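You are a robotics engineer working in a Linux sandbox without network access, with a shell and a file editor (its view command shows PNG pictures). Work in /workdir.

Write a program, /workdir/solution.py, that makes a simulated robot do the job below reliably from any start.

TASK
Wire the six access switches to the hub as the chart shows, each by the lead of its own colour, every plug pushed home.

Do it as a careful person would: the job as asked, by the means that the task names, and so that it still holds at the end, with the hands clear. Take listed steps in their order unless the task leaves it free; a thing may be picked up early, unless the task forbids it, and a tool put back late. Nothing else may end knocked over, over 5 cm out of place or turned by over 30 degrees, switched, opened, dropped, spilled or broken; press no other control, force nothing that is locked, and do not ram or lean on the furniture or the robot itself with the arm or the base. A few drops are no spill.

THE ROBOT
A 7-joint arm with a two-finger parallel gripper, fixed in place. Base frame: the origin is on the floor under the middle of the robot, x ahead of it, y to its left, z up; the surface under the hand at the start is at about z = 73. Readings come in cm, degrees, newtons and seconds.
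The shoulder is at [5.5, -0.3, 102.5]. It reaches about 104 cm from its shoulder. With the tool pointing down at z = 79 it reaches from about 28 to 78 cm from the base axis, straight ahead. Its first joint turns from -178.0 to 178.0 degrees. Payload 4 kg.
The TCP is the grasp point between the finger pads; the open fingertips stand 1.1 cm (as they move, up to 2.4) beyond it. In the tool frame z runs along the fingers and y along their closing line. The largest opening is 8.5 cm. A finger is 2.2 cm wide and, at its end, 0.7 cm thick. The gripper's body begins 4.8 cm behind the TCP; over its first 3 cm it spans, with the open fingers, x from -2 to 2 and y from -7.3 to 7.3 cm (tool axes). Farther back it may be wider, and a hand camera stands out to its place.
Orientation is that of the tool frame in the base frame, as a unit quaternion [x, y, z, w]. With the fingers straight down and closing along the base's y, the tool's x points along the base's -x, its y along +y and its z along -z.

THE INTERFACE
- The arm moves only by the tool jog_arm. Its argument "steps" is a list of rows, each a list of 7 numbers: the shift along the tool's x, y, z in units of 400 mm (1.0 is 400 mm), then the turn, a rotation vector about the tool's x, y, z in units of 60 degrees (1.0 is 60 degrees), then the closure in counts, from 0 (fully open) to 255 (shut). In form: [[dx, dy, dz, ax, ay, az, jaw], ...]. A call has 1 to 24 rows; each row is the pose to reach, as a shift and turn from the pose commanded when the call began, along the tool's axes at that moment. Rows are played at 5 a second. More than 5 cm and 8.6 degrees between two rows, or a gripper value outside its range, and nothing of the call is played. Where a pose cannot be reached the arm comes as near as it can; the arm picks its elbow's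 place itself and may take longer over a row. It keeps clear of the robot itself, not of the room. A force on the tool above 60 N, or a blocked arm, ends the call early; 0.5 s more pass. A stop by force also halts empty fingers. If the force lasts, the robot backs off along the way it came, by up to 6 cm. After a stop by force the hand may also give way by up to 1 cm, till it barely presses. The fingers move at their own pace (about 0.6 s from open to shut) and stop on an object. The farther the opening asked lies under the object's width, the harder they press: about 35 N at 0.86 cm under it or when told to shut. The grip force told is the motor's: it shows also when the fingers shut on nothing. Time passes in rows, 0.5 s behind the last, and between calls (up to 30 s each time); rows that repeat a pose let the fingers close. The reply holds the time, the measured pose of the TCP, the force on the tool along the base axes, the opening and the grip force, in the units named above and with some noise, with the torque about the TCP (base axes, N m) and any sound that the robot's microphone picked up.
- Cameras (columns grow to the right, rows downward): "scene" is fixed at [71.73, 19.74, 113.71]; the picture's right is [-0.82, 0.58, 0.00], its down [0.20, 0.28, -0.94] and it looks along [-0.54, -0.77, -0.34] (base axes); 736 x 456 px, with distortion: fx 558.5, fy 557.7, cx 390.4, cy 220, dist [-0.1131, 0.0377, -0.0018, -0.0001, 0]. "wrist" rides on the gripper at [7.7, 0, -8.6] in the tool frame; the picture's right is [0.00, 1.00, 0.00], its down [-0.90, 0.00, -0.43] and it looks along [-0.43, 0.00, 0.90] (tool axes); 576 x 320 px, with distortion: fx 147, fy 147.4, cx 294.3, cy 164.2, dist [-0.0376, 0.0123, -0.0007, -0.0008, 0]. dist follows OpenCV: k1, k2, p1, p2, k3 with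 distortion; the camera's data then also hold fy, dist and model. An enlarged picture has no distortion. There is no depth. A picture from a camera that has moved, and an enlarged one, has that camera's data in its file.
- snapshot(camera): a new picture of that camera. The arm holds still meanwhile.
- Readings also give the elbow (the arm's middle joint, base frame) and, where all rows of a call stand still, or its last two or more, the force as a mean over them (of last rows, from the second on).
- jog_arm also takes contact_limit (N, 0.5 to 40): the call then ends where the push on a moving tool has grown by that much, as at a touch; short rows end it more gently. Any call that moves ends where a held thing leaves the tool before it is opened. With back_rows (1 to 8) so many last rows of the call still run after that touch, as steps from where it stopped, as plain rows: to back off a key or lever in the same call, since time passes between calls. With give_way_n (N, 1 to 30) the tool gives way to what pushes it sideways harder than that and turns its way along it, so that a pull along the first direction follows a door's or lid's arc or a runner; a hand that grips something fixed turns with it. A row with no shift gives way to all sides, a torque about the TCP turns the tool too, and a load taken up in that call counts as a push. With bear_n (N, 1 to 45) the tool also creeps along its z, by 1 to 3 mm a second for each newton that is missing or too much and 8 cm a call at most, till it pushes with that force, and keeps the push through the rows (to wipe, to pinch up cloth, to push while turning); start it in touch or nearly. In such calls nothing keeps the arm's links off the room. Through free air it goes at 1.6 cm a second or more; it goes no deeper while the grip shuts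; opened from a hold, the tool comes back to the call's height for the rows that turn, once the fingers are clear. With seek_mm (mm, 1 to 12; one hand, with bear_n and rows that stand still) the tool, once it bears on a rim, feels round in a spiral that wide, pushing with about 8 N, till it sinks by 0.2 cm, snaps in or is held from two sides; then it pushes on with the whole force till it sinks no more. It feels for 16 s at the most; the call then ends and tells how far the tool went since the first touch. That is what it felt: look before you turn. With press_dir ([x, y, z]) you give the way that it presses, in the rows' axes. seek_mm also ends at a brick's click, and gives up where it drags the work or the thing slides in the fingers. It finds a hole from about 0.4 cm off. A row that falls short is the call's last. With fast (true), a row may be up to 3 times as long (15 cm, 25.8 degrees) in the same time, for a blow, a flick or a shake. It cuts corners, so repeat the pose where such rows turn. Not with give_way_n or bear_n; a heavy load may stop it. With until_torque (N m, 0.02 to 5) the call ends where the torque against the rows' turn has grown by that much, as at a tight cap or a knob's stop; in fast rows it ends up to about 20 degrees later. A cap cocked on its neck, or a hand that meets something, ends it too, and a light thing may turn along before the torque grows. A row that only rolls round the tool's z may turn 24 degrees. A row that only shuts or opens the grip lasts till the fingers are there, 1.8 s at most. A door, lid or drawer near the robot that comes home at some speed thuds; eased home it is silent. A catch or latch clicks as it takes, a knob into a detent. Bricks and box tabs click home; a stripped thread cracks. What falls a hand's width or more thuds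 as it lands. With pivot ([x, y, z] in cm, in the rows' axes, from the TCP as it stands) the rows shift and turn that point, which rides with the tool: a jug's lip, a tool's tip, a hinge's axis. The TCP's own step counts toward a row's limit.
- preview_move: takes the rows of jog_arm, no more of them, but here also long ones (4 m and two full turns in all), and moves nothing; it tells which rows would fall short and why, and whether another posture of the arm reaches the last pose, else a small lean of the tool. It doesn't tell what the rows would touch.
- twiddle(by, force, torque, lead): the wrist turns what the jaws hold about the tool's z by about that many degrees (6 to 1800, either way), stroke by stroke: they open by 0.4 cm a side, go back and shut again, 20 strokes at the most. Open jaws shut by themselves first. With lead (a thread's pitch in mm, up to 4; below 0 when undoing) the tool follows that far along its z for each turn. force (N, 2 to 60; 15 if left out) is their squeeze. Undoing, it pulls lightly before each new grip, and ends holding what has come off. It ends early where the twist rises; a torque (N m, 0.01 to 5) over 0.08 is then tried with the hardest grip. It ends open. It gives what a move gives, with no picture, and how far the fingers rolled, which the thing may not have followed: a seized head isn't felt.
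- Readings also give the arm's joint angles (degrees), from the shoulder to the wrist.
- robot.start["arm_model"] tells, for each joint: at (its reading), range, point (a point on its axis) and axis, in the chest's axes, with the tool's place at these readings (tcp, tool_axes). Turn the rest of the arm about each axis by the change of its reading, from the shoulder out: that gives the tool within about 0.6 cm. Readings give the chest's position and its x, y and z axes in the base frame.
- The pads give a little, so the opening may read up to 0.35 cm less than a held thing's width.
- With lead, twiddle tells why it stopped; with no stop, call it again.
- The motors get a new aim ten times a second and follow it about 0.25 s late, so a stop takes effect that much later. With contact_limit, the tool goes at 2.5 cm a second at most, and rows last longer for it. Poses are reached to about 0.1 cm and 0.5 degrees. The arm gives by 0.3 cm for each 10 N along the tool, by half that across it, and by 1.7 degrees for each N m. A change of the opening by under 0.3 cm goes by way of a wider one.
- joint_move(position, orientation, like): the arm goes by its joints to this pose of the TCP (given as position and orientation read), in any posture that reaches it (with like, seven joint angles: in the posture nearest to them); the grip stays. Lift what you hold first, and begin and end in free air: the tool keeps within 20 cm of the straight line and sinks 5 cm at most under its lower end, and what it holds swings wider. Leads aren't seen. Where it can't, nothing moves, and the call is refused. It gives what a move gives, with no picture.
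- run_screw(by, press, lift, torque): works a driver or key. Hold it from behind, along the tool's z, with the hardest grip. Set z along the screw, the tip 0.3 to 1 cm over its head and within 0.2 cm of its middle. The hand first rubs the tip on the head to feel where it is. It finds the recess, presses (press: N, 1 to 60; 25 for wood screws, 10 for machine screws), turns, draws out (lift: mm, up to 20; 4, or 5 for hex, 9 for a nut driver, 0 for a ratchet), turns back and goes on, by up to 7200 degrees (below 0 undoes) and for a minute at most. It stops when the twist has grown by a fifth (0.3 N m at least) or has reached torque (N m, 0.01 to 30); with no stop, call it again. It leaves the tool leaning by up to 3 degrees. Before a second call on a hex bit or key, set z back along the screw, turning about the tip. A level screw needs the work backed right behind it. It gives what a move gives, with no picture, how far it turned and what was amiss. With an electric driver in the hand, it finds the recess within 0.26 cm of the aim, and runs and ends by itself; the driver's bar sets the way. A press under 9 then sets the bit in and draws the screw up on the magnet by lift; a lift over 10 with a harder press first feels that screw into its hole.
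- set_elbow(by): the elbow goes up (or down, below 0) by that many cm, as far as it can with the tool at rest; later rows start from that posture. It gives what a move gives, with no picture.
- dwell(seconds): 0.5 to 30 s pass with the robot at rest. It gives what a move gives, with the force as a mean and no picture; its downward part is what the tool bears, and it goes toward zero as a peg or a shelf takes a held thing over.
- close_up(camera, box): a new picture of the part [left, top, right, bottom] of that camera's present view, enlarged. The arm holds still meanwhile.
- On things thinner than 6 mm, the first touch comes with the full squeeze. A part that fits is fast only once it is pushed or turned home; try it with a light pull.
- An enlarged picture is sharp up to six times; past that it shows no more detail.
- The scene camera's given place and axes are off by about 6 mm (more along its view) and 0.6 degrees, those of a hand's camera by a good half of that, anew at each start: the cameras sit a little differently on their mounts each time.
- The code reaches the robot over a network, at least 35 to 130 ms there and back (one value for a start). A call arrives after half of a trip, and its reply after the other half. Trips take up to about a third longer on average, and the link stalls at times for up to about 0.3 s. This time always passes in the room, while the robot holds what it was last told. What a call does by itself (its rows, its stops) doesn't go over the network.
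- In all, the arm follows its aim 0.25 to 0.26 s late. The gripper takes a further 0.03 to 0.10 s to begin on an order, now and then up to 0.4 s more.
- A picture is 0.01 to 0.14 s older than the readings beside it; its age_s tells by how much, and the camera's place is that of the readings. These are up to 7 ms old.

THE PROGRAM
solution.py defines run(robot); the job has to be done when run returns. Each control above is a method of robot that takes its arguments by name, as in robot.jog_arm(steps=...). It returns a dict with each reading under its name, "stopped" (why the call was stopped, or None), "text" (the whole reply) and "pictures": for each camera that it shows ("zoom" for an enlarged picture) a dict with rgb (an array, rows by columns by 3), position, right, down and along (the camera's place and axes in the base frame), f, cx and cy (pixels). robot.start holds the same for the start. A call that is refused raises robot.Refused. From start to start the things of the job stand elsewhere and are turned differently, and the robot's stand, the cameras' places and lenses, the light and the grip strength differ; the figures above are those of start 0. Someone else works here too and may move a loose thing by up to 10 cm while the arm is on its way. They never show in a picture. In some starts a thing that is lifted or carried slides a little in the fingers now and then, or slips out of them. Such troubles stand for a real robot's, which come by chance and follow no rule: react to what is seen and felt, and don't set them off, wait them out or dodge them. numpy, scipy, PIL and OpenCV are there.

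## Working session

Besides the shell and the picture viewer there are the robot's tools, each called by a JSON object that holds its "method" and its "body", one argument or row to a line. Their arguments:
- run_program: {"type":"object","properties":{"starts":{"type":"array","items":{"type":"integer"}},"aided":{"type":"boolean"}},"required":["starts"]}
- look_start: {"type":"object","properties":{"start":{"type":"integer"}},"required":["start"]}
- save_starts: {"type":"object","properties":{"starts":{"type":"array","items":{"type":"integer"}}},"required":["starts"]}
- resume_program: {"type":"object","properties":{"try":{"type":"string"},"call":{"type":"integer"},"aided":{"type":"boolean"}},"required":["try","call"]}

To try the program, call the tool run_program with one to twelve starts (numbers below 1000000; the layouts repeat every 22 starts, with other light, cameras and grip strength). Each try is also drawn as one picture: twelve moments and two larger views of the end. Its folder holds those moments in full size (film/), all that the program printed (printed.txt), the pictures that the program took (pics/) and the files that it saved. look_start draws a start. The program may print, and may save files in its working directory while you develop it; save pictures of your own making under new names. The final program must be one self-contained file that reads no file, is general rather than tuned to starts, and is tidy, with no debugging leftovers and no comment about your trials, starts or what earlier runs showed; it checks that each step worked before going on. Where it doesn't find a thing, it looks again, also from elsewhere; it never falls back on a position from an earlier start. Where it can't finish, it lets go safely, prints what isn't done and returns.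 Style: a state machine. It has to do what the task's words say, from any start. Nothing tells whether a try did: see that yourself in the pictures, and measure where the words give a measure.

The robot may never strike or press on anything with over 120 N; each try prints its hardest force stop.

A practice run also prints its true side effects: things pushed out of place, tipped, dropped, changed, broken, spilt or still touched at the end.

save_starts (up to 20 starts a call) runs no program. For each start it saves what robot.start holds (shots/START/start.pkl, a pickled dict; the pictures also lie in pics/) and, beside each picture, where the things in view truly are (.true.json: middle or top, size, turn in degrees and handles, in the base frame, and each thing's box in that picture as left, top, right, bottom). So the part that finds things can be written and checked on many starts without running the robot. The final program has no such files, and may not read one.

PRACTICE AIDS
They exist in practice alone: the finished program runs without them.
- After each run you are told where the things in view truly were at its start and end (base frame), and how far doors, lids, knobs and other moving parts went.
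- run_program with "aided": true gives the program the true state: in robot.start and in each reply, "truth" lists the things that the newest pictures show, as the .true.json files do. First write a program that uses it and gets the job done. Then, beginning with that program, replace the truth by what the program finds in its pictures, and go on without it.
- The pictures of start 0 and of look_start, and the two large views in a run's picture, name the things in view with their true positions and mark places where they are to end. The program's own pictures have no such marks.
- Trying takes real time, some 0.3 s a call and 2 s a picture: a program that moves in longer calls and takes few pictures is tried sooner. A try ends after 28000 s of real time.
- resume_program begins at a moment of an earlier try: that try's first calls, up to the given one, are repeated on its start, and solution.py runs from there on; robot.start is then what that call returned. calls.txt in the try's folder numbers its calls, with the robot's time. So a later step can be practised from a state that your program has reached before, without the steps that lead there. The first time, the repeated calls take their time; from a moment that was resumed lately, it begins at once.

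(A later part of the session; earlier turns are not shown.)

```bash
cd /workdir && ls && ls runs | tail -20 && cat lg.sh && wc -l src/*.py
```

```text
base.py
build.sh
cal0.pkl
cam.py
dev.py
e1.py
e2.py
kin.py
lg.sh
mont.py
old
pics
runs
shots
solution.py
src
start0
sv.py
t1.py
t10.py
t11.py
t12.py
t2.py
t3.py
t4.py
t5.py
t6.py
t7.py
t8.py
t9.py
v
012_start7
013_start7
014_start0
014_start6
014_start7
015_start0
015_start6
015_start7
#!/bin/bash
# lg.sh RUN [regex to keep]
for d in /workdir/runs/$1*; do echo "== $(basename $d)"; grep -E "${2:-.}" $d/log.txt | grep -v "^STATE\|^sockets\|^mount\|^wiring" | cut -c1-${3:-200}; done
  195 src/a_core.py
  218 src/b_arm.py
  169 src/c_row.py
   82 src/d_chart.py
  285 src/e_leads.py
  269 src/f_room.py
  478 src/g_job.py
   20 src/x_dev.py
 1716 total
```

```bash
cd /workdir && cat src/a_core.py src/b_arm.py
```

```text
"""Wires six access switches to their hub as the chart shows.

A state machine: find the row of switches, measure the sockets (which also calibrates the hand
camera), read the chart, then, plug by plug: survey the leads, pick a plug up with the hand leaning,
stand it upright over its socket, push it home and check it.  Units are cm, degrees and newtons.
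"""
from collections import Counter
from dataclasses import dataclass
from enum import Enum, auto
from itertools import product

import cv2
import numpy as np
from scipy.ndimage import binary_fill_holes, map_coordinates
from scipy.optimize import least_squares, linear_sum_assignment
from scipy.sparse.csgraph import dijkstra
from scipy.spatial import cKDTree
from scipy.spatial.transform import Rotation

LEFT, UP = np.eye(3)[1:]
COLOURS = ("red", "orange", "yellow", "green", "blue", "purple")
HUES = ((-22, 13), (13, 38), (38, 78), (95, 172), (207, 243), (250, 312))

# Sizes of the things.
TABLE_Z = 73.0
HUB_HEIGHT, HUB_PITCH, HUB_DISC = 2.6, 3.4, 0.76
CAP_HEIGHT, CAP_RADIUS, CAP_TO_SOCKET = 2.3, 3.0, 4.3
BLOCK_HEIGHT, RING_OUTER, RING_INNER = 2.0, 0.85, 0.5
BARREL_RADIUS, BARREL_LENGTH, RELIEF_LENGTH, PIN_LENGTH = 0.55, 2.8, 0.9, 1.4
CABLE_RADIUS, CABLE_LENGTH = 0.2, 42.0
HUB_BOX = ((-10.7, -4.1, 0.0), (10.7, 3.3, HUB_HEIGHT))
HUB_FEET = ((7.0, -6.3, 0.0), (9.5, 5.5, 0.5))
BLOCK_BOX = ((-1.4, -3.0, -BLOCK_HEIGHT), (1.4, 1.4, 0.0))
CHART_WIDTH, CHART_HEIGHT, CHART_LEAN, CHART_FOOT = 43.0, 29.7, 30.0, 0.9
CHART_TOP_ROW, CHART_PITCH, CHART_DISC_X, CHART_LINE_END_X, CHART_BOX_X = 22.0, 3.865, -17.1, 2.45, 4.55

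# Sizes of the robot.
UPPER_ARM, FOREARM, HAND_LENGTH = 42.1, 31.4, 31.0
JOINT_LIMITS = np.array([172.0, 122.0, 172.0, 142.0, 172.0, 115.0, 172.0])
JOINT_MARGINS = np.array([40.0, 25.0, 60.0, 14.0, 50.0, 20.0, 50.0])
ELBOW_SWINGS = np.arange(-60.0, 61.0, 10.0)
FINGER_CORNER = np.array([-1.1, 0.0, 2.4])
RELEASE_WIDTH = 1.8

# The numerals 1 to 6 as the chart prints them, row by row, 2 mm to a mark.
NUMERALS = (
    "........ ...###.. ..####.. ..####.. ...###.. ...###.. ...###.. "
    "...###.. ...###.. ...###.. ...###.. ...###.. ...###.. ........",
    "........ .#####.. .######. .##..##. .##..##. .##.###. ....###. "
    "...###.. ...##... ..###... .###.... .######. .######. ........",
    "........ ..####.. .######. .##..##. .....##. ....###. ...####. "
    "....###. .....##. .##..##. .##..##. .######. .######. ........",
    "........ ...####. ..#####. ..#####. ..#####. ..#####. .##.###. "
    ".##.###. .##.###. #######. ######## ....###. ....###. ........",
    "........ .######. .######. .##..... .#####.. .######. .######. "
    ".....##. .....##. .##..##. .##..##. .######. .######. ........",
    "........ ..####.. .######. .##..##. .##..... .##..... .######. "
    ".######. .##..##. .##..##. .##..##. .######. ..####.. ........",
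)


# ---------------------------------------------------------------- geometry

def unit(v):
    v = np.asarray(v, float)
    return v / np.linalg.norm(v, axis=-1, keepdims=True)


def wrap(angle):
    return (angle + 180.0) % 360.0 - 180.0


def heading(v):
    return float(np.degrees(np.arctan2(v[1], v[0])))


def level(yaw):
    return np.array([np.cos(np.radians(yaw)), np.sin(np.radians(yaw)), 0.0])


def turn(axis, angle):
    """The matrix of a turn about a unit axis, or one for each of several angles."""
    cross = np.cross(np.eye(3), axis)
    angle = np.radians(angle)[..., None, None]
    return np.eye(3) + np.sin(angle) * cross + (1 - np.cos(angle)) * cross @ cross


def angle_between(a, b):
    return float(np.degrees(np.arccos(np.clip(unit(a) @ unit(b), -1, 1))))


def tool_axes(yaw, tilt):
    """The camera's side of the hand faces `yaw`; the fingers lean that way by `tilt`."""
    x = level(yaw)
    return np.column_stack([x, np.cross(-UP, x), -UP]) @ turn(LEFT, tilt)


def disc(radius):
    n = int(radius)
    rows, cols = np.mgrid[-n:n + 1, -n:n + 1]
    return (np.hypot(rows, cols) <= radius).astype(np.uint8)


class Sheet:
    """A rectangle of a plane, sampled as a picture: columns run along `across`, rows along `along`."""

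    def __init__(self, origin, across, along, span_across, span_along, step):
        self.across, self.along, self.step = np.asarray(across), np.asarray(along), step
        self.corner = origin + span_across[0] * self.across + span_along[0] * self.along
        self.shape = (int(round((span_along[1] - span_along[0]) / step)) + 1,
                      int(round((span_across[1] - span_across[0]) / step)) + 1)

    @classmethod
    def around(cls, centre, half, step):
        return cls(np.asarray(centre, float), level(0), level(90), (-half, half), (-half, half), step)

    def point(self, col, row):
        return self.corner + self.step * (np.multiply.outer(col, self.across) + np.multiply.outer(row, self.along))

    def grid(self):
        rows, cols = np.indices(self.shape)
        return self.point(cols, rows)


# ---------------------------------------------------------------- pictures

def colour_labels(rgb):
    """For each pixel the index of its lead colour, or -1."""
    hue, sat, value = cv2.split(cv2.cvtColor(rgb.astype(np.float32) / 255, cv2.COLOR_RGB2HSV))
    hue = (hue + 30) % 360 - 30
    labels = np.full(hue.shape, -1, np.int8)
    for index, (low, high) in enumerate(HUES):
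        floor = {"blue": 0.47, "green": 0.36, "purple": 0.36}.get(COLOURS[index], 0.44)
        labels[(hue >= low) & (hue < high) & (sat > floor) & (sat * value > 0.09)] = index
    return labels


class View:
    """A picture with its camera.  `mount` corrects the camera's place: a shift and a turn in its own axes."""

    def __init__(self, picture, mount=None):
        self.rgb = picture["rgb"]
        self.told_place = np.array(picture["position"], float)
        self.told_axes = np.array([picture["right"], picture["down"], picture["along"]], float)
        self.focal = np.array([picture["f"], picture.get("fy", picture["f"])], float)
        self.centre = np.array([picture["cx"], picture["cy"]], float)
        self.dist = np.array(picture.get("dist", np.zeros(5)), float)
        self.size = np.array(self.rgb.shape[1::-1])
        self._labels = None
        self.correct(np.zeros(6) if mount is None else mount)

    def correct(self, mount):
        self.place = self.told_place + mount[:3] @ self.told_axes
        self.axes = Rotation.from_rotvec(mount[3:]).as_matrix() @ self.told_axes

    @property
    def labels(self):
        if self._labels is None:
            self._labels = colour_labels(cv2.GaussianBlur(self.rgb, (0, 0), 0.6))
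        return self._labels

    def project(self, points):
        q = (np.asarray(points) - self.place) @ self.axes.T
        xy = np.clip(q[..., :2] / np.maximum(q[..., 2:], 1e-3), -4, 4)
        if self.dist.any():
            k1, k2, p1, p2, k3 = self.dist
            x, y = xy[..., 0], xy[..., 1]
            r2 = x * x + y * y
            gain = 1 + r2 * (k1 + r2 * (k2 + r2 * k3))
            xy = np.stack([x * gain + 2 * p1 * x * y + p2 * (r2 + 2 * x * x),
                           y * gain + p1 * (r2 + 2 * y * y) + 2 * p2 * x * y], -1)
        return xy * self.focal + self.centre

    def sees(self, points, margin=0):
        pixels = self.project(points)
        return ((pixels >= margin) & (pixels <= self.size - 1 - margin)).all(-1)

    def scale(self, point):
        """Pixels for each cm at that point."""
        return self.focal[0] / ((point - self.place) @ self.axes[2])

    def rays(self, pixels):
        """Directions through pixels of a picture without distortion."""
        return np.column_stack([(pixels - self.centre) / self.focal, np.ones(len(pixels))]) @ self.axes

    def lookup(self, image, points, outside):
        """The values of an image of this view's size at these points."""
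        pixels = np.rint(self.project(points)).astype(int)
        inside = ((pixels >= 0) & (pixels < self.size)).all(-1)
        pixels[~inside] = 0
        return np.where(inside, image[pixels[..., 1], pixels[..., 0]], outside)

    def sample(self, points, image=None):
        pixels = self.project(points).astype(np.float32)
        return cv2.remap(self.rgb if image is None else image, pixels[..., 0], pixels[..., 1], cv2.INTER_LINEAR)
# ---------------------------------------------------------------- the arm

@dataclass
class Pose:
    """A place of the TCP and the tool's axes there."""
    place: np.ndarray
    axes: np.ndarray

    @classmethod
    def holding(cls, point, target, yaw, tilt):
        """The pose of this yaw and tilt that has a point of the tool frame at `target`."""
        axes = tool_axes(yaw, tilt)
        return cls(target - axes @ point, axes)

    @property
    def yaw(self):
        return heading([-self.axes[1, 1], self.axes[0, 1]])

    def shifted(self, by):
        return Pose(self.place + by, self.axes)

    def backed(self, by):
        return self.shifted(-by * self.axes[:, 2])

    def turn_to(self, other):
        return Rotation.from_matrix(self.axes.T @ other.axes).as_rotvec(degrees=True)

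    def is_near(self, other, distance, angle):
        return np.linalg.norm(other.place - self.place) <= distance and np.linalg.norm(self.turn_to(other)) <= angle

    def path_to(self, other, step):
        """Poses on the straight way to another, at most `step` cm and 8 degrees apart; this one is left out."""
        shift, spin = other.place - self.place, self.turn_to(other)
        count = int(max(np.linalg.norm(shift) / step, np.linalg.norm(spin) / 8)) + 1
        return [Pose(self.place + share * shift, self.axes @ Rotation.from_rotvec(np.radians(share * spin)).as_matrix())
                for share in np.arange(1, count + 1) / count]

    def to_base(self, points):
        return self.place + np.asarray(points) @ self.axes.T

    def to_tool(self, points):
        return (np.asarray(points) - self.place) @ self.axes


def ball_joint(first, bend, last):
    """The turn made by three joints in a row, as in the shoulder and the wrist."""
    return turn(UP, first) @ turn(LEFT, bend) @ turn(UP, last)


def ball_joint_angles(turns):
    """For each of several turns both sets of angles that make it: bent one way, and bent the other."""
    angles = np.degrees([np.arctan2(turns[:, 1, 2], turns[:, 0, 2]), np.arccos(np.clip(turns[:, 2, 2], -1, 1)),
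                         np.arctan2(turns[:, 2, 1], -turns[:, 2, 0])]).T
    return np.array([angles, wrap(angles * [1, -1, 1] + [180, 0, 180])])


def triangle_angle(a, b, opposite):
    return np.degrees(np.arccos(np.clip((a * a + b * b - opposite * opposite) / (2 * a * b), -1, 1)))


class Arm:
    """Moves the hand and takes the hand camera's pictures."""

    def __init__(self, robot):
        self.robot = robot
        self.mount = np.zeros(6)
        self.heard = ""
        self.shoulder = np.array(robot.start["chest position"]) + [robot.start["arm_model"]["point"][0][0], 0, 0]
        self.note(robot.start)
        self.jaw = self.counts(self.width)
        self.wide = View(robot.start["pictures"]["wrist"])
        self.lens_place = self.pose.to_tool(self.wide.told_place)
        self.lens_axes = self.wide.told_axes @ self.pose.axes

    def note(self, reply):
        self.pose = Pose(np.array(reply["position"], float), Rotation.from_quat(reply["orientation"]).as_matrix())
        self.joints = np.array(reply["joint angles"], float)
        self.width = reply["grip_width"]
        self.force = np.array(reply.get("mean force", reply["contact_force"]), float)
        self.heard += " ".join(line for line in reply["text"].splitlines() if line.startswith("heard"))
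        self.reply = reply  # dev

    def call(self, control, **arguments):
        """Runs one of the robot's moves; False if it was refused or stopped."""
        try:
            reply = control(**arguments)
        except self.robot.Refused as refusal:
            log("REFUSED", refusal)
            return False
        self.note(reply)
        return not reply["stopped"]

    # ------------------------------------------------------------ postures

    def hand_at(self, joints):
        upper = ball_joint(joints[0], joints[1], -joints[2])
        fore = upper @ turn(LEFT, joints[3])
        hand = fore @ ball_joint(-joints[4], joints[5], 180 - joints[6])
        return Pose(self.shoulder + UPPER_ARM * upper[:, 2] + FOREARM * fore[:, 2] + HAND_LENGTH * hand[:, 2], hand)

    def postures(self, pose):
        """Joint angles for a pose: one row for each bend of the wrist and each swing of the elbow."""
        span = pose.backed(HAND_LENGTH).place - self.shoulder
        length = np.linalg.norm(span)
        elbow = 180 - triangle_angle(UPPER_ARM, FOREARM, length)
        lift = angle_between(span, UP) - triangle_angle(UPPER_ARM, length, FOREARM)
        upper = turn(span / length, ELBOW_SWINGS) @ ball_joint(heading(span), lift, 0)
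        shoulder = ball_joint_angles(upper)[int(lift < 0)] * [1, 1, -1]
        wrists = ball_joint_angles((upper @ turn(LEFT, elbow)).transpose(0, 2, 1) @ pose.axes)
        return np.vstack([np.column_stack([shoulder, np.full(len(wrist), elbow), wrap([0, 0, 180] + wrist * [-1, 1, -1])])
                          for wrist in wrists])

    def strains(self, poses):
        """For each posture, how near it comes to a limit or to a straight joint: 0 at ease, 1 and more out of reach."""
        joints = np.abs([self.postures(pose) for pose in poses])
        limits = 1 - ((JOINT_LIMITS - joints) / JOINT_MARGINS).min(2)
        return np.max([limits, (60 - joints[..., 3]) / 38, (30 - joints[..., 5]) / 30], (0, 1)).clip(min=0)

    def strain(self, *poses):
        return self.strains(poses).min()

    def best_posture(self, *poses):
        """The posture for the first pose that serves them all and is near the present one, and its cost."""
        joints, strains = self.postures(poses[0]), self.strains(poses)
        costs = 2 * strains ** 2 + 10 * (strains >= 1) + np.tile(ELBOW_SWINGS / 90, 2) ** 2 + 0.9 * (joints[:, 5] < 0) \
            + np.linalg.norm(joints - self.joints, axis=1) / 250
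        return joints[costs.argmin()], costs.min()

    # ------------------------------------------------------------ moves

    @staticmethod
    def counts(width):
        return float(np.clip(255 * (1 - width / 8.5), 0, 255))

    def jog(self, poses, **options):
        rows = [[*(self.pose.to_tool(pose.place) / 40).tolist(), *(self.pose.turn_to(pose) / 60).tolist(), self.jaw]
                for pose in poses]
        return self.call(self.robot.jog_arm, steps=rows, **options)

    def go(self, *route, step=4.0, limit=None):
        """Goes in straight lines; True if the hand got to the end.  With `limit` it stops at a push of that many N."""
        path = [pose for a, b in zip((self.pose, *route), route) for pose in a.path_to(b, step)]
        options = {} if limit is None else {"contact_limit": limit}
        return all(self.jog(path[k:k + 20], **options) and self.pose.is_near(path[k:k + 20][-1], 1.2, 4)
                   for k in range(0, len(path), 20))

    def swing(self, pose, joints):
        """Goes by the joints to a pose, in the posture nearest to the given one; True if the hand got there."""
        self.call(self.robot.joint_move, position=pose.place.tolist(),
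                  orientation=Rotation.from_matrix(pose.axes).as_quat().tolist(), like=joints.tolist())
        if np.abs(self.joints - joints).max() > 12: log("POSTURE", self.joints.round(), joints.round())  # dev
        return self.pose.is_near(pose, 1.2, 4)

    def press(self, force, rows):
        """Creeps straight down, for the time of so many rows, till the hand bears on something with this force."""
        self.jog([self.pose] * rows, bear_n=force, press_dir=(-self.pose.axes[2]).tolist())

    def grip(self, width):
        self.jaw = self.counts(width)
        self.jog([self.pose] * 2)

    # ------------------------------------------------------------ pictures

    def aimed_at(self, target, yaw, tilt, distance):
        """The pose from which the camera sees `target` that far off, a little above its axis and the fingers."""
        sight = unit(self.lens_axes[2] - 0.21 * self.lens_axes[1])
        return Pose.holding(self.lens_place + distance * sight, target, yaw, tilt)

    def snapshot(self):
        return View(self.robot.snapshot(camera="wrist")["pictures"]["wrist"], self.mount)

    def wide_view(self):
        """The hand camera's present field of view, with no new picture."""
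        self.wide.told_place = self.pose.to_base(self.lens_place)
        self.wide.told_axes = self.lens_axes @ self.pose.axes.T
        self.wide.correct(self.mount)
        return self.wide

    def close_up(self, points):
        """An enlarged picture that holds these points."""
        return View(zoom_on(self.robot, "wrist", self.wide_view(), points), self.mount)

    def mosaic(self, points, zoom=2.4):
        """Enlarged pictures that cover these points, joined into one."""
        wide = self.wide_view()
        pixels = np.clip(wide.project(points), 0, wide.size)
        low, high = pixels.min(0), pixels.max(0)
        counts = np.maximum(np.ceil((high - low) * zoom / wide.size - 0.15), 1).astype(int)
        step = (high - low) / counts
        tiles = [enlarge(self.robot, "wrist", wide.size, low + step * cell - 3, low + step * cell + step + 3)
                 for cell in np.ndindex(*counts)]
        focal = zoom * wide.focal[0]
        corners = np.array([(np.array([[0, 0], wide.size]) - [t["cx"], t["cy"]]) * focal / t["f"] for t in tiles])
        centre = -corners[:, 0].min(0)
        width, height = (corners[:, 1].max(0) + centre).astype(int)
        rgb = np.zeros((height, width, 3), np.uint8)
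        for tile in sorted(tiles, key=lambda t: t["f"]):
            gain = focal / tile["f"]
            warp = np.array([[gain, 0, centre[0] - gain * tile["cx"]], [0, gain, centre[1] - gain * tile["cy"]]])
            cv2.warpAffine(tile["rgb"], warp, (width, height), rgb, cv2.INTER_LINEAR, cv2.BORDER_TRANSPARENT)
        return View({**tiles[-1], "rgb": rgb, "f": focal, "cx": centre[0], "cy": centre[1]}, self.mount)


def enlarge(robot, camera, size, low, high):
    half = size / 2 * np.clip(np.max((high - low) / size), 1 / 6, 1)
    middle = np.clip((low + high) / 2, half, size - half)
    box = [int(round(edge)) for edge in (*(middle - half), *(middle + half))]
    return robot.close_up(camera=camera, box=box)["pictures"]["zoom"]


def zoom_on(robot, camera, wide, points):
    pixels = np.clip(wide.project(points), 0, wide.size)
    return enlarge(robot, camera, wide.size, pixels.min(0), pixels.max(0))


def box_around(points, margin):
    """Points that span the given ones and a margin on the level."""
    return np.concatenate([np.atleast_2d(points) + margin * level(yaw) for yaw in range(0, 360, 45)])
```

```bash
cd /workdir && cat src/c_row.py src/d_chart.py
```

```text
# ---------------------------------------------------------------- the switches and the hub

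def find_caps(view, table_z):
    """The switches' caps in a picture: {colour index: centre}."""
    sheet = Sheet.around([0, 0, table_z + CAP_HEIGHT], 90, 0.3)
    flat = view.sample(sheet.grid())
    labels = colour_labels(flat)
    brightness = flat.max(2)
    around = np.radians(np.arange(0, 360, 10))
    caps = {}
    for colour in range(len(COLOURS)):
        mask = cv2.morphologyEx((labels == colour).astype(np.uint8), cv2.MORPH_CLOSE, disc(4))
        mask = cv2.morphologyEx(binary_fill_holes(mask).astype(np.uint8), cv2.MORPH_OPEN, disc(5))
        best = 0.0
        for contour in cv2.findContours(mask, cv2.RETR_EXTERNAL, cv2.CHAIN_APPROX_NONE)[0]:
            (col, row), sides, _ = cv2.minAreaRect(contour)
            short, long = sorted(np.multiply(sides, sheet.step))
            if not (1.4 * CAP_RADIUS < short < 2.5 * CAP_RADIUS and long < 3.2 * CAP_RADIUS):
                continue
            reach = np.linspace(1.15, 1.5, 4)[:, None] * CAP_RADIUS / sheet.step
            rim = map_coordinates(brightness, [row + reach * np.sin(around), col + reach * np.cos(around)], order=0)
            dark = np.mean(((rim > 0) & (rim < 0.5 * brightness[int(row), int(col)] + 15)).any(0))
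            if dark > max(best, 0.25):
                best, caps[colour] = dark, sheet.point(col, row)
    return in_line(caps)


def in_line(points):
    """The largest subset of a dict of points that lies in one row."""
    best = {}
    for a in points.values():
        for b in points.values():
            if 5 < np.linalg.norm(b - a) < 75:
                normal = np.cross(UP, unit(b - a))
                row = {k: p for k, p in points.items()
                       if abs((p - a) @ normal) < 4 and np.linalg.norm(p - (a + b) / 2) < 70}
                best = max(best, row, key=len)
    return best


def socket_contrast(flat, colour):
    """What stands out at a socket: darkness on the hub (colour None), colourfulness on a switch."""
    flat = flat.astype(np.float32)
    if colour is None:
        return -flat.mean(2)
    return flat.max(2) - flat.min(2)


def socket_response(view, sheet, colour):
    """How much each place of the sheet looks like the middle of a socket."""
    grid = sheet.grid()
    flat = view.sample(grid)
    outer, inner = (HUB_DISC, -1.0) if colour is None else (RING_OUTER, RING_INNER)
    half = int(round((outer + 0.3) / sheet.step))
    radius = np.hypot(*np.mgrid[-half:half + 1, -half:half + 1]) * sheet.step
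    pattern = np.clip(np.minimum(outer - radius, radius - inner) / sheet.step, -1, 1).astype(np.float32)
    contrast = socket_contrast(flat, colour)
    response = np.pad(cv2.matchTemplate(contrast, pattern, cv2.TM_CCOEFF_NORMED), half)
    response[cv2.erode(view.sees(grid).astype(np.uint8), disc(half)) == 0] = 0
    if colour is not None:
        own = cv2.blur((colour_labels(flat) == colour).astype(np.float32), (2 * half, 2 * half))
        response[own < 0.08] = 0
    return response, contrast


def find_socket(view, guess, colour, search):
    """The middle of the socket near `guess`, on the level of `guess`, or None."""
    sheet = Sheet.around(guess, search + 1.3, 0.04)
    response, contrast = socket_response(view, sheet, colour)
    row, col = np.unravel_index(response.argmax(), response.shape)
    if response[row, col] < 0.45:
        return None
    middle = np.array([col, row], float)
    spokes = np.array([level(yaw)[:2] for yaw in np.arange(0, 360, 7.5)])
    radii = ((HUB_DISC if colour is None else RING_OUTER) + np.arange(-0.2, 0.201, 0.01)) / sheet.step
    design = np.column_stack([spokes, np.ones(len(spokes))])
    for _ in range(2):
        places = middle + spokes[:, None] * radii[:, None]
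        drop = np.maximum(-np.diff(map_coordinates(contrast, [places[..., 1], places[..., 0]], order=1)), 0) ** 3
        edge = drop @ (radii[1:] + radii[:-1]) / 2 / (drop.sum(1) + 1e-9)
        fit = least_squares(lambda x: design @ x - edge, [0, 0, radii.mean()], loss="cauchy", f_scale=0.3)
        middle += fit.x[:2]
    return sheet.point(*middle) if np.mean(np.abs(fit.fun) < 0.6) > 0.6 else None


def find_hub(view, middle, across):
    """Rough places of the six hub sockets, in order along `across`, or None."""
    best, sockets = 0.4, None
    for skew in (-3, -1.5, 0, 1.5, 3):
        axis = turn(UP, skew) @ across
        sheet = Sheet(middle, axis, np.cross(UP, axis), (-16, 16), (-6, 6), HUB_PITCH / 35)
        response = cv2.dilate(socket_response(view, sheet, None)[0], np.ones((3, 7), np.uint8))
        width = response.shape[1] - 5 * 35
        total = np.mean([response[:, 35 * k:35 * k + width] for k in range(6)], 0)
        row, col = np.unravel_index(cv2.blur(total, (5, 3)).argmax(), total.shape)
        if total[row, col] > best:
            best, sockets = total[row, col], sheet.point(col + 35 * np.arange(6), np.full(6, row))
    return sockets


class Bench:
    """The sockets: 0 to 5 are the hub's, in the order of their numbers; 6 to 11 the switches', by colour."""

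    def __init__(self, sockets):
        self.sockets = np.array(sockets, float)
        self.sightings = []

    @property
    def caps(self):
        return self.sockets[6:] - CAP_TO_SOCKET * self.away + (CAP_HEIGHT - BLOCK_HEIGHT) * UP

    @property
    def table_z(self):
        return self.sockets[0, 2] - HUB_HEIGHT

    @property
    def across(self):
        return unit(self.sockets[5] - self.sockets[0])

    @property
    def away(self):
        return np.cross(UP, self.across)

    @property
    def origin(self):
        return self.sockets[:6].mean(0) - HUB_HEIGHT * UP

    def point(self, across, away, up=0.0):
        return self.origin + across * self.across + away * self.away + up * UP

    def local(self, points):
        return (np.asarray(points) - self.origin) @ np.column_stack([self.across, self.away, UP])

    def groups(self):
        """The sockets' indices from left to right: those of the left switches, of the hub, of the right switches."""
        return np.split(np.argsort(self.local(self.sockets)[:, 0]), [3, 9])

    def times_seen(self, index):
        return sum(seen == index for seen, _, _ in self.sightings)

    def look(self, view, search):
        """Notes every socket that this picture shows well."""
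        for index, socket in enumerate(self.sockets):
            if view.sees(socket, 15) and view.scale(socket) > 8 and unit(view.place - socket)[2] > 0.55:
                found = find_socket(view, socket, None if index < 6 else index - 6, search)
                if found is not None:
                    self.sightings.append((index, view, view.project(found)))

    def adjust(self, mount):
        """Fits the sockets and the camera's mount to all sightings; returns the mount and the misses in cm."""
        def unpack(x):
            hub = x[6:9] + np.outer(np.arange(6) - 2.5, HUB_PITCH * level(x[9]))
            return np.vstack([hub, np.column_stack([x[11:].reshape(6, 2), np.full(6, x[8] + x[10])])])

        def misses(x):
            sockets = unpack(x)
            for view in {view for _, view, _ in self.sightings}:
                view.correct(x[:6])
            return np.array([(view.project(sockets[i]) - pixel) / view.scale(sockets[i])
                             for i, view, pixel in self.sightings])

        step_down = BLOCK_HEIGHT - HUB_HEIGHT
        start = np.r_[mount, self.sockets[:6].mean(0), heading(self.across), step_down, self.sockets[6:, :2].ravel()]
        expected = np.r_[np.zeros(6), start[6:]]
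        spread = np.r_[[0.4] * 3, [0.008] * 3, [3.0] * 4, 0.3, [3.0] * 12]
        fit = least_squares(lambda x: np.r_[misses(x).ravel() / 0.015, 0.7 * (x - expected) / spread], start,
                            loss="soft_l1", f_scale=2.0, x_scale=spread)
        self.sockets = unpack(fit.x)
        return fit.x[:6], np.linalg.norm(misses(fit.x), axis=1)
# ---------------------------------------------------------------- the chart

class Chart:
    """The leaning card: where it stands, and which hub socket it gives each colour."""

    def __init__(self, foot, yaw, lean=CHART_LEAN):
        self.foot, self.across = np.asarray(foot, float), level(yaw)
        self.upward = turn(self.across, -lean) @ UP
        self.normal = np.cross(self.across, self.upward)
        self.wiring = None

    def point(self, across, up):
        return self.foot + np.multiply.outer(across, self.across) + np.multiply.outer(up, self.upward)

    def marks(self):
        """The middle of each row's disc and the end of its line, from the top row down."""
        heights = CHART_TOP_ROW - CHART_PITCH * np.arange(6)
        return np.stack([self.point(np.full(6, x), heights) for x in (CHART_DISC_X, CHART_LINE_END_X)], 1)

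    def clearance(self, points):
        """Distance to the card, with the space behind it counted as part of it."""
        offset = np.asarray(points) - self.foot
        front = offset @ self.normal
        outside = [np.abs(offset @ self.across) - CHART_WIDTH / 2, offset @ self.upward - CHART_HEIGHT,
                   np.maximum(front, -front - 16)]
        return np.linalg.norm(np.maximum(outside, 0), axis=0) + np.minimum(np.max(outside, 0), 0)

    def numeral_scores(self, view, row):
        """How well the numeral in a row's box matches each of 1 to 6."""
        middle = self.point(CHART_BOX_X, CHART_TOP_ROW - CHART_PITCH * row)
        sheet = Sheet(middle, self.across, -self.upward, (-1.6, 1.6), (-1.9, 1.9), 0.1)
        ink = -view.sample(sheet.grid()).astype(np.float32).mean(2)
        scores = []
        for glyph in NUMERALS:
            pattern = np.array([[mark == "#" for mark in line] for line in glyph.split()], np.float32)
            pattern = cv2.GaussianBlur(cv2.resize(pattern, None, fx=2, fy=2), (0, 0), 0.7)
            scores.append(cv2.matchTemplate(ink, pattern, cv2.TM_CCOEFF_NORMED).max())
        return scores


def chart_rows(view):
    """For each colour seen as a disc with a line to its right: the pixels of the disc and of the line's end."""
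    rows = {}
    for colour in range(len(COLOURS)):
        mask = cv2.morphologyEx((view.labels == colour).astype(np.uint8), cv2.MORPH_CLOSE, np.ones((1, 7), np.uint8))
        count, parts, stats, _ = cv2.connectedComponentsWithStats(mask)
        for part in sorted(range(1, count), key=lambda k: -stats[k, cv2.CC_STAT_WIDTH])[:6]:
            shape = (parts == part).astype(np.uint8)
            depth = cv2.distanceTransform(shape, cv2.DIST_L2, 5)
            middle = np.argwhere(depth > 0.6 * depth.max()).mean(0)[::-1]
            pixels = np.argwhere(shape)[:, ::-1]
            end = pixels[pixels[:, 0] == pixels[:, 0].max()].mean(0)
            if depth.max() > 4 and 7 < (end[0] - middle[0]) / depth.max() < 24 \
                    and middle[0] - pixels[:, 0].min() < 2.5 * depth.max() and len(pixels) < 16 * depth.max() ** 2:
                rows[colour] = (middle, end)
                break
    return rows


def read_chart(view, bench):
    """The chart as this picture shows it, or None if it can't be read for certain."""
    rows = chart_rows(view)
    if len(rows) < len(COLOURS):
        return None
    colours = sorted(rows, key=lambda colour: rows[colour][0][1])
    pixels = np.array([rows[colour] for colour in colours])

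    def chart_at(x):
        return Chart([x[0], x[1], bench.table_z + CHART_FOOT], x[2], x[3])

    start = [*bench.point(0, 32)[:2], heading(bench.across), CHART_LEAN]
    fit = least_squares(lambda x: np.r_[(view.project(chart_at(x).marks()) - pixels).ravel(), x[3] - CHART_LEAN],
                        start, loss="soft_l1")
    if np.median(np.abs(fit.fun)) > 2:
        return None
    chart = chart_at(fit.x)
    scores = np.array([chart.numeral_scores(view, row) for row in range(6)])
    numerals = linear_sum_assignment(-scores)[1]
    if scores[np.arange(6), numerals].min() < 0.6 or np.sum(scores.argmax(1) == numerals) < 5:
        return None
    chart.wiring = {colour: int(numeral) for colour, numeral in zip(colours, numerals)}
    return chart
```

```bash
cd /workdir && cat src/e_leads.py
```

```text
# ---------------------------------------------------------------- the leads

def outline_table(sides, ends):
    """Outline points as columns: place along the plug, radius, angle round it, and the end (1, -1) they mark."""
    rows = [(ahead, radius, 90, 0) for places, radius in sides for ahead in places]
    rows += [(ahead, radius, arc, np.sign(ahead + 1)) for ahead, radius, arcs in ends for arc in arcs]
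    return np.array([(a, r, sign * np.radians(arc), end) for a, r, arc, end in rows for sign in (-1, 1)]).T


LOOSE_OUTLINE = outline_table([(np.linspace(-0.25, -2.55, 7), 0.543)],
                              [(0.0, 0.5, (26, 38, 50)), (-BARREL_LENGTH, 0.5, (60, 66))])
HELD_OUTLINE = outline_table([((-0.12, -0.19, -0.26), 0.543), ((0.3, 0.55, 0.8, 1.05), 0.175), ((1.28,), 0.137),
                              ((-3.0,), 0.371), ((-3.25,), 0.335), ((-3.5,), 0.299)],
                             [(PIN_LENGTH, 0.04, (90,)), (0.0, 0.5, (5, 15, 26, 36, 46, 56)),
                              (-BARREL_LENGTH, 0.5, (60, 66)), (-BARREL_LENGTH - RELIEF_LENGTH, 0.265, (55, 65))])


@dataclass
class Plug:
    """`face` is the middle of the barrel's front face; `way` points along the pin."""
    colour: int
    face: np.ndarray
    way: np.ndarray
    score: float = 0.0

    def at(self, ahead):
        return self.face + np.multiply.outer(ahead, self.way)

    @property
    def middle(self):
        return self.at(-BARREL_LENGTH / 2)

    @property
    def tail(self):
        return self.at(-BARREL_LENGTH - RELIEF_LENGTH)

    @property
    def pitch(self):
        return float(np.degrees(np.arcsin(np.clip(self.way[2], -1, 1))))

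    def seen_from(self, pose):
        """This plug in the tool frame of a pose."""
        return Plug(self.colour, pose.to_tool(self.face), self.way @ pose.axes)

    def carried_to(self, pose):
        """This plug, given in the tool frame, with the hand at a pose."""
        return Plug(self.colour, pose.to_base(self.face), pose.axes @ self.way)


def colourfulness(rgb, colour):
    """How strongly each pixel has this colour, whatever its brightness."""
    hue = np.radians(np.mean(HUES[colour]) - np.array([0, 120, 240]))
    rgb = rgb.astype(np.float32)
    strength = rgb @ np.cos(hue).astype(np.float32) / (rgb.max(-1) + 15)
    aside = rgb @ np.sin(hue).astype(np.float32) / (rgb.max(-1) + 15)
    return np.maximum(strength - 1.5 * np.abs(aside), 0)


def plug_likeness(views, colour, faces, ways):
    """For many guesses at once: how much of a plug's shape has the colour, less how much around it has."""
    inside = [(s, r) for s in (-0.2, -0.8, -1.35, -1.9, -2.5) for r in (-0.36, 0, 0.36)] + [(-3.1, 0), (-3.5, 0)] * 3
    outside = [(s, r) for s in (-0.3, -1.35, -2.4, -3.3) for r in (-0.78, 0.78)] + [(0.6, 0), (1.0, 0)] * 3
    ahead, aside = np.array(inside + outside).T
    weight = np.r_[np.full(len(inside), 1 / len(inside)), np.full(len(outside), -1 / len(outside))]
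    total = 0
    for view in views:
        sides = unit(np.cross(ways, faces - view.place))
        points = faces[:, None] + ahead[:, None] * ways[:, None] + aside[:, None] * sides[:, None]
        total = total + (view.lookup(view.labels, points, -1) == colour) @ weight
    return total / len(views)


def plug_outline(plug, eye, held):
    """Points on a plug's outline as seen from `eye`, and the directions that lead out of it there."""
    ahead, radius, arc, end = HELD_OUTLINE if held else LOOSE_OUTLINE
    side = unit(np.cross(plug.way, plug.face - eye))
    near = np.cross(plug.way, side)
    centres = plug.at(ahead)
    hidden = np.where(end * ((eye - centres) @ plug.way) > 0, -1, 1)
    points = centres + radius[:, None] * (np.outer(hidden * np.cos(arc), near) + np.outer(np.sin(arc), side))
    return points, np.outer(end, plug.way) + np.outer(np.sign(arc) * (end == 0), side)


def outline_edges(view, plug, search, held):
    """The edge near each outline point: pixels, their normals, and which were found."""
    points, normals = plug_outline(plug, view.place, held)
    pixels = view.project(points)
    across = unit(view.project(points + 0.05 * normals) - pixels)
    scale = view.scale(plug.face)
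    steps = np.arange(-search * scale - 1, search * scale + 1.01, 0.5)
    places = (pixels[:, None] + steps[:, None] * across[:, None]).astype(np.float32)
    profile = cv2.remap(view.rgb, places[..., 0], places[..., 1], cv2.INTER_LINEAR).astype(np.float32)
    if held:
        drop = np.linalg.norm(np.diff(cv2.GaussianBlur(np.sqrt(profile + 4), (7, 1), 1.2), axis=1), axis=2) / 5
    else:
        drop = np.maximum(-np.diff(cv2.GaussianBlur(colourfulness(profile, plug.colour), (7, 1), 1.2), axis=1), 0)
    peak = drop.argmax(1)
    weight = drop ** 2 * (np.abs(np.arange(drop.shape[1]) - peak[:, None]) <= 3)
    offset = weight @ (steps[1:] - 0.25) / (weight.sum(1) + 1e-12)
    found = (drop.max(1) > 0.02) & (peak > 0) & (peak < drop.shape[1] - 1) & view.sees(points, 3)
    return pixels + offset[:, None] * across, across, found


def fit_plug(views, plug, side, spread, searches, held=False):
    """Moves a plug till its outline lies on the edges in the views; its score is the share of the outline that fits.

    `spread` gives the likely errors: along the plug, across it and along `side`, then the tilts to those two.
    """
    axes = np.array([plug.way, np.cross(side, plug.way), side])

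    def moved(x):
        way = unit(plug.way + x[3:] @ axes[1:])
        return Plug(plug.colour, plug.middle + x[:3] @ axes + way * BARREL_LENGTH / 2, way)

    def misses(x):
        now = moved(x)
        return np.array([((view.project(plug_outline(now, view.place, held)[0]) - pixels) * across).sum(1) * found
                         for view, (pixels, across, found) in zip(views, edges)])

    x = np.zeros(5)
    for search in searches:
        edges = [outline_edges(view, moved(x), search, held) for view in views]
        x = least_squares(lambda x: np.r_[misses(x).ravel(), x / spread], x, loss="cauchy", f_scale=0.8,
                          x_scale=spread, ftol=1e-3).x
    allowed = max(1.2, (0.02 if held else 0.04) * max(view.scale(plug.face) for view in views))
    fits = (np.abs(misses(x)) < allowed) & np.array([found for _, _, found in edges])
    ends = (HELD_OUTLINE if held else LOOSE_OUTLINE)[3] != 0
    result = moved(x)
    result.score = min(fits[:, ends].mean(), fits[:, ~ends].mean()) if held else fits.mean()
    return result


def fit_loose_plug(views, plug):
    side = unit(np.cross(plug.way, UP + 0.01))
    return fit_plug(views, plug, side, np.array([1.0, 1.0, 1.0, 0.5, 0.5]), (0.35, 0.2, 0.15))


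def fit_held_plug(view, plug, side):
    """The plug between the fingers, which close along `side`.  It may have slid or turned since it was last seen."""
    def fit(guess):
        return fit_plug([view], guess, side, np.array([0.5, 0.4, 0.2, 0.2, 0.05]), (0.2, 0.1, 0.06, 0.05), held=True)

    best = fit(plug)
    for swing, slide in product((0, 18, -18), (0, 0.3, -0.3, 0.6, -0.6, 0.9, -0.9, 1.2, -1.2)):
        if best.score > 0.72:
            break
        way = turn(side, swing) @ plug.way
        other = fit(Plug(plug.colour, plug.at(-2.2) + (2.2 + slide) * way, way))
        if other.score > best.score + 0.08:
            best = other
    return best


def settled(plug, table_z, doubt):
    """The plug flat on the table if it is within `doubt` of that, else no steeper than its height allows."""
    rise = plug.middle[2] - table_z - BARREL_RADIUS
    rise *= rise > doubt
    slope = np.clip(plug.way[2], *np.array([-2, 2]) * rise / BARREL_LENGTH)
    way = np.sqrt(1 - slope ** 2) * level(heading(plug.way)) + slope * UP
    return Plug(plug.colour, np.r_[plug.middle[:2], table_z + BARREL_RADIUS + rise] + way * BARREL_LENGTH / 2, way)


class Leads:
    """The leads in three views from above: points of each cable, and the plugs."""

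    def __init__(self, views, bench, chart):
        self.views, self.bench = views, bench
        for view in views:
            self.blank_fixed_colours(view, bench, chart)
        self.points, self.plugs = [], []
        for colour in range(len(COLOURS)):
            points, girth = self.carve(colour)
            keep = (chart.clearance(points) > 0.7) | (points[:, 2] < bench.table_z + 1.3)
            self.points.append(thinned(points[keep], 0.25))
            self.plugs.append(self.find_plugs(colour, points[keep], girth[keep]))
        hidden = [hidden_stretches(points) for points in self.points]
        self.covered_by = [{other for other, points in enumerate(self.points) if other != colour and len(stretch)
                            and cKDTree(points).query(stretch)[0].min() < 0.45} for colour, stretch in enumerate(hidden)]
        self.points = [np.vstack(both) for both in zip(self.points, hidden)]

    @staticmethod
    def blank_fixed_colours(view, bench, chart):
        """Takes the caps, their socket rings and the chart's discs out of a view's colour labels."""
        circle = np.array([level(yaw) for yaw in range(0, 360, 20)])
        for colour in range(len(COLOURS)):
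            cap = bench.caps[colour] + (CAP_RADIUS + 0.15) * circle
            shapes = [np.vstack([cap, cap - 1.1 * UP]), bench.sockets[6 + colour] + (RING_OUTER + 0.15) * circle]
            shapes += [middle + 2.1 * circle[:, :2] @ [chart.across, chart.upward] for middle, _ in chart.marks()]
            blank = np.zeros(view.labels.shape, np.uint8)
            for shape in shapes:
                if view.sees(shape).any():
                    cv2.fillConvexPoly(blank, cv2.convexHull(np.rint(view.project(shape)).astype(np.int32)), 1)
            view.labels[(blank > 0) & (view.labels == colour)] = -1

    def carve(self, colour):
        """Points that have the colour in all views, and the least half-width in cm that it has there."""
        masks = [(view.labels == colour).astype(np.uint8) for view in self.views]
        first = self.views[0]
        rays = first.rays(np.argwhere(masks[0])[:, ::-1])
        rays = rays[rays[:, 2] < -0.3]
        ground = self.bench.local(first.place + rays * (self.bench.table_z - first.place[2]) / rays[:, 2:])
        rays = rays[(np.abs(ground[:, 0]) < 75) & (ground[:, 1] > -25) & (ground[:, 1] < 50)]
        heights = self.bench.table_z + np.r_[np.arange(0.1, 4, 0.15), np.arange(4, 20, 0.25)]
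        points = (first.place + rays[:, None] * ((heights - first.place[2]) / rays[:, 2:])[..., None]).reshape(-1, 3)
        for view, mask in zip(self.views[1:], masks[1:]):
            points = points[view.lookup(mask, points, 0) > 0]
        girth = np.full(len(points), np.inf)
        for view, mask in zip(self.views, masks):
            depth = cv2.distanceTransform(cv2.morphologyEx(mask, cv2.MORPH_CLOSE, disc(2)), cv2.DIST_L2, 5) - 0.5
            girth = np.minimum(girth, view.lookup(depth, points, 0) / view.scale(points))
        return points, girth

    def find_plugs(self, colour, points, girth):
        ways = np.array([np.cos(pitch) * level(yaw) + np.sin(pitch) * UP for yaw in range(0, 360, 10)
                         for pitch in np.radians([-85, -60, -40, -20, 0, 20, 40])])
        ahead = BARREL_LENGTH / 2 + np.arange(-1.0, 1.01, 0.25)
        plugs = []
        for _ in range(5):
            if not len(points) or girth.max() < 0.27:
                break
            near = np.linalg.norm(points - points[girth.argmax()], axis=1)
            core = (near < 1.5) & (girth > 0.75 * girth.max())
            middle = points[core].mean(0)
            faces = (middle + ahead[:, None, None] * ways).reshape(-1, 3)
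            guesses = np.tile(ways, (len(ahead), 1))
            likeness = plug_likeness(self.views, colour, faces, guesses)
            best = likeness.argmax()
            used = near < 1.5
            if likeness[best] > 0.45:
                plug = fit_loose_plug(self.views, Plug(colour, faces[best], guesses[best]))
                likeness = plug_likeness(self.views, colour, plug.face[None], plug.way[None])[0]
                plug.score = min(likeness, plug.score + 0.15)
                if plug.score > 0.55 and all(np.linalg.norm(plug.middle - p.middle) > 1.0 for p in plugs):
                    plugs.append(plug)
                    used |= distance_to_segment(points, plug.face, plug.tail) < 1.1
            points, girth = points[~used], girth[~used]
        return sorted(plugs, key=lambda plug: -plug.score)[:2]


def trace_cable(points, start):
    """The middle line of a cable's points, in steps of about 1 cm, from `start` to the far end."""
    nodes = thinned(points, 0.6)
    if len(nodes) < 5:
        return np.empty((0, 3))
    gaps = np.linalg.norm(nodes[:, None] - nodes, axis=2)
    lengths, before = dijkstra(np.where(gaps < 5, gaps + 2 * np.maximum(gaps - 1.2, 0), 0), return_predecessors=True,
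                               indices=np.linalg.norm(nodes - start, axis=1).argmin())
    node, path = np.where(np.isfinite(lengths), lengths, -1).argmax(), []
    while node >= 0:
        middle = points[np.linalg.norm((points - nodes[node]) * [1, 1, 0.6], axis=1) < 0.8].mean(0)
        if not path or np.linalg.norm(middle - path[-1]) > 0.8:
            path.append(middle)
        node = before[node]
    return np.array(path[::-1])


def hidden_stretches(points):
    """Points that join a cable's points where something hides it."""
    line = trace_cable(points, points[0]) if len(points) else points
    line = trace_cable(points, line[-1]) if len(line) else line
    if len(line) < 2:
        return np.empty((0, 3))
    line = np.vstack([np.linspace(a, b, int(np.linalg.norm(b - a) / 0.15) + 2) for a, b in zip(line, line[1:])])
    return line[cKDTree(points).query(line)[0] > 0.3]


def cables_near(views, place, table_z):
    """For each colour the points round a place that have it in all these views."""
    span = np.arange(-4.5, 4.5, 0.15)
    grid = np.stack(np.meshgrid(place[0] + span, place[1] + span, np.arange(table_z + 0.1, place[2] + 1.2, 0.15)), -1)
    labels = np.array([view.lookup(view.labels, grid, -1) for view in views])
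    return [grid[(labels == colour).all(0)] for colour in range(len(COLOURS))]


def thinned(points, cell):
    """One point, the mean, for each cube of that size."""
    if not len(points):
        return points
    _, group, counts = np.unique(np.floor(points / cell), axis=0, return_inverse=True, return_counts=True)
    return np.stack([np.bincount(group.ravel(), points[:, k]) for k in range(3)], 1) / counts[:, None]


def distance_to_segment(points, a, b):
    share = np.clip((points - a) @ (b - a) / ((b - a) @ (b - a)), 0, 1)
    return np.linalg.norm(points - a - np.multiply.outer(share, b - a), axis=-1)
```

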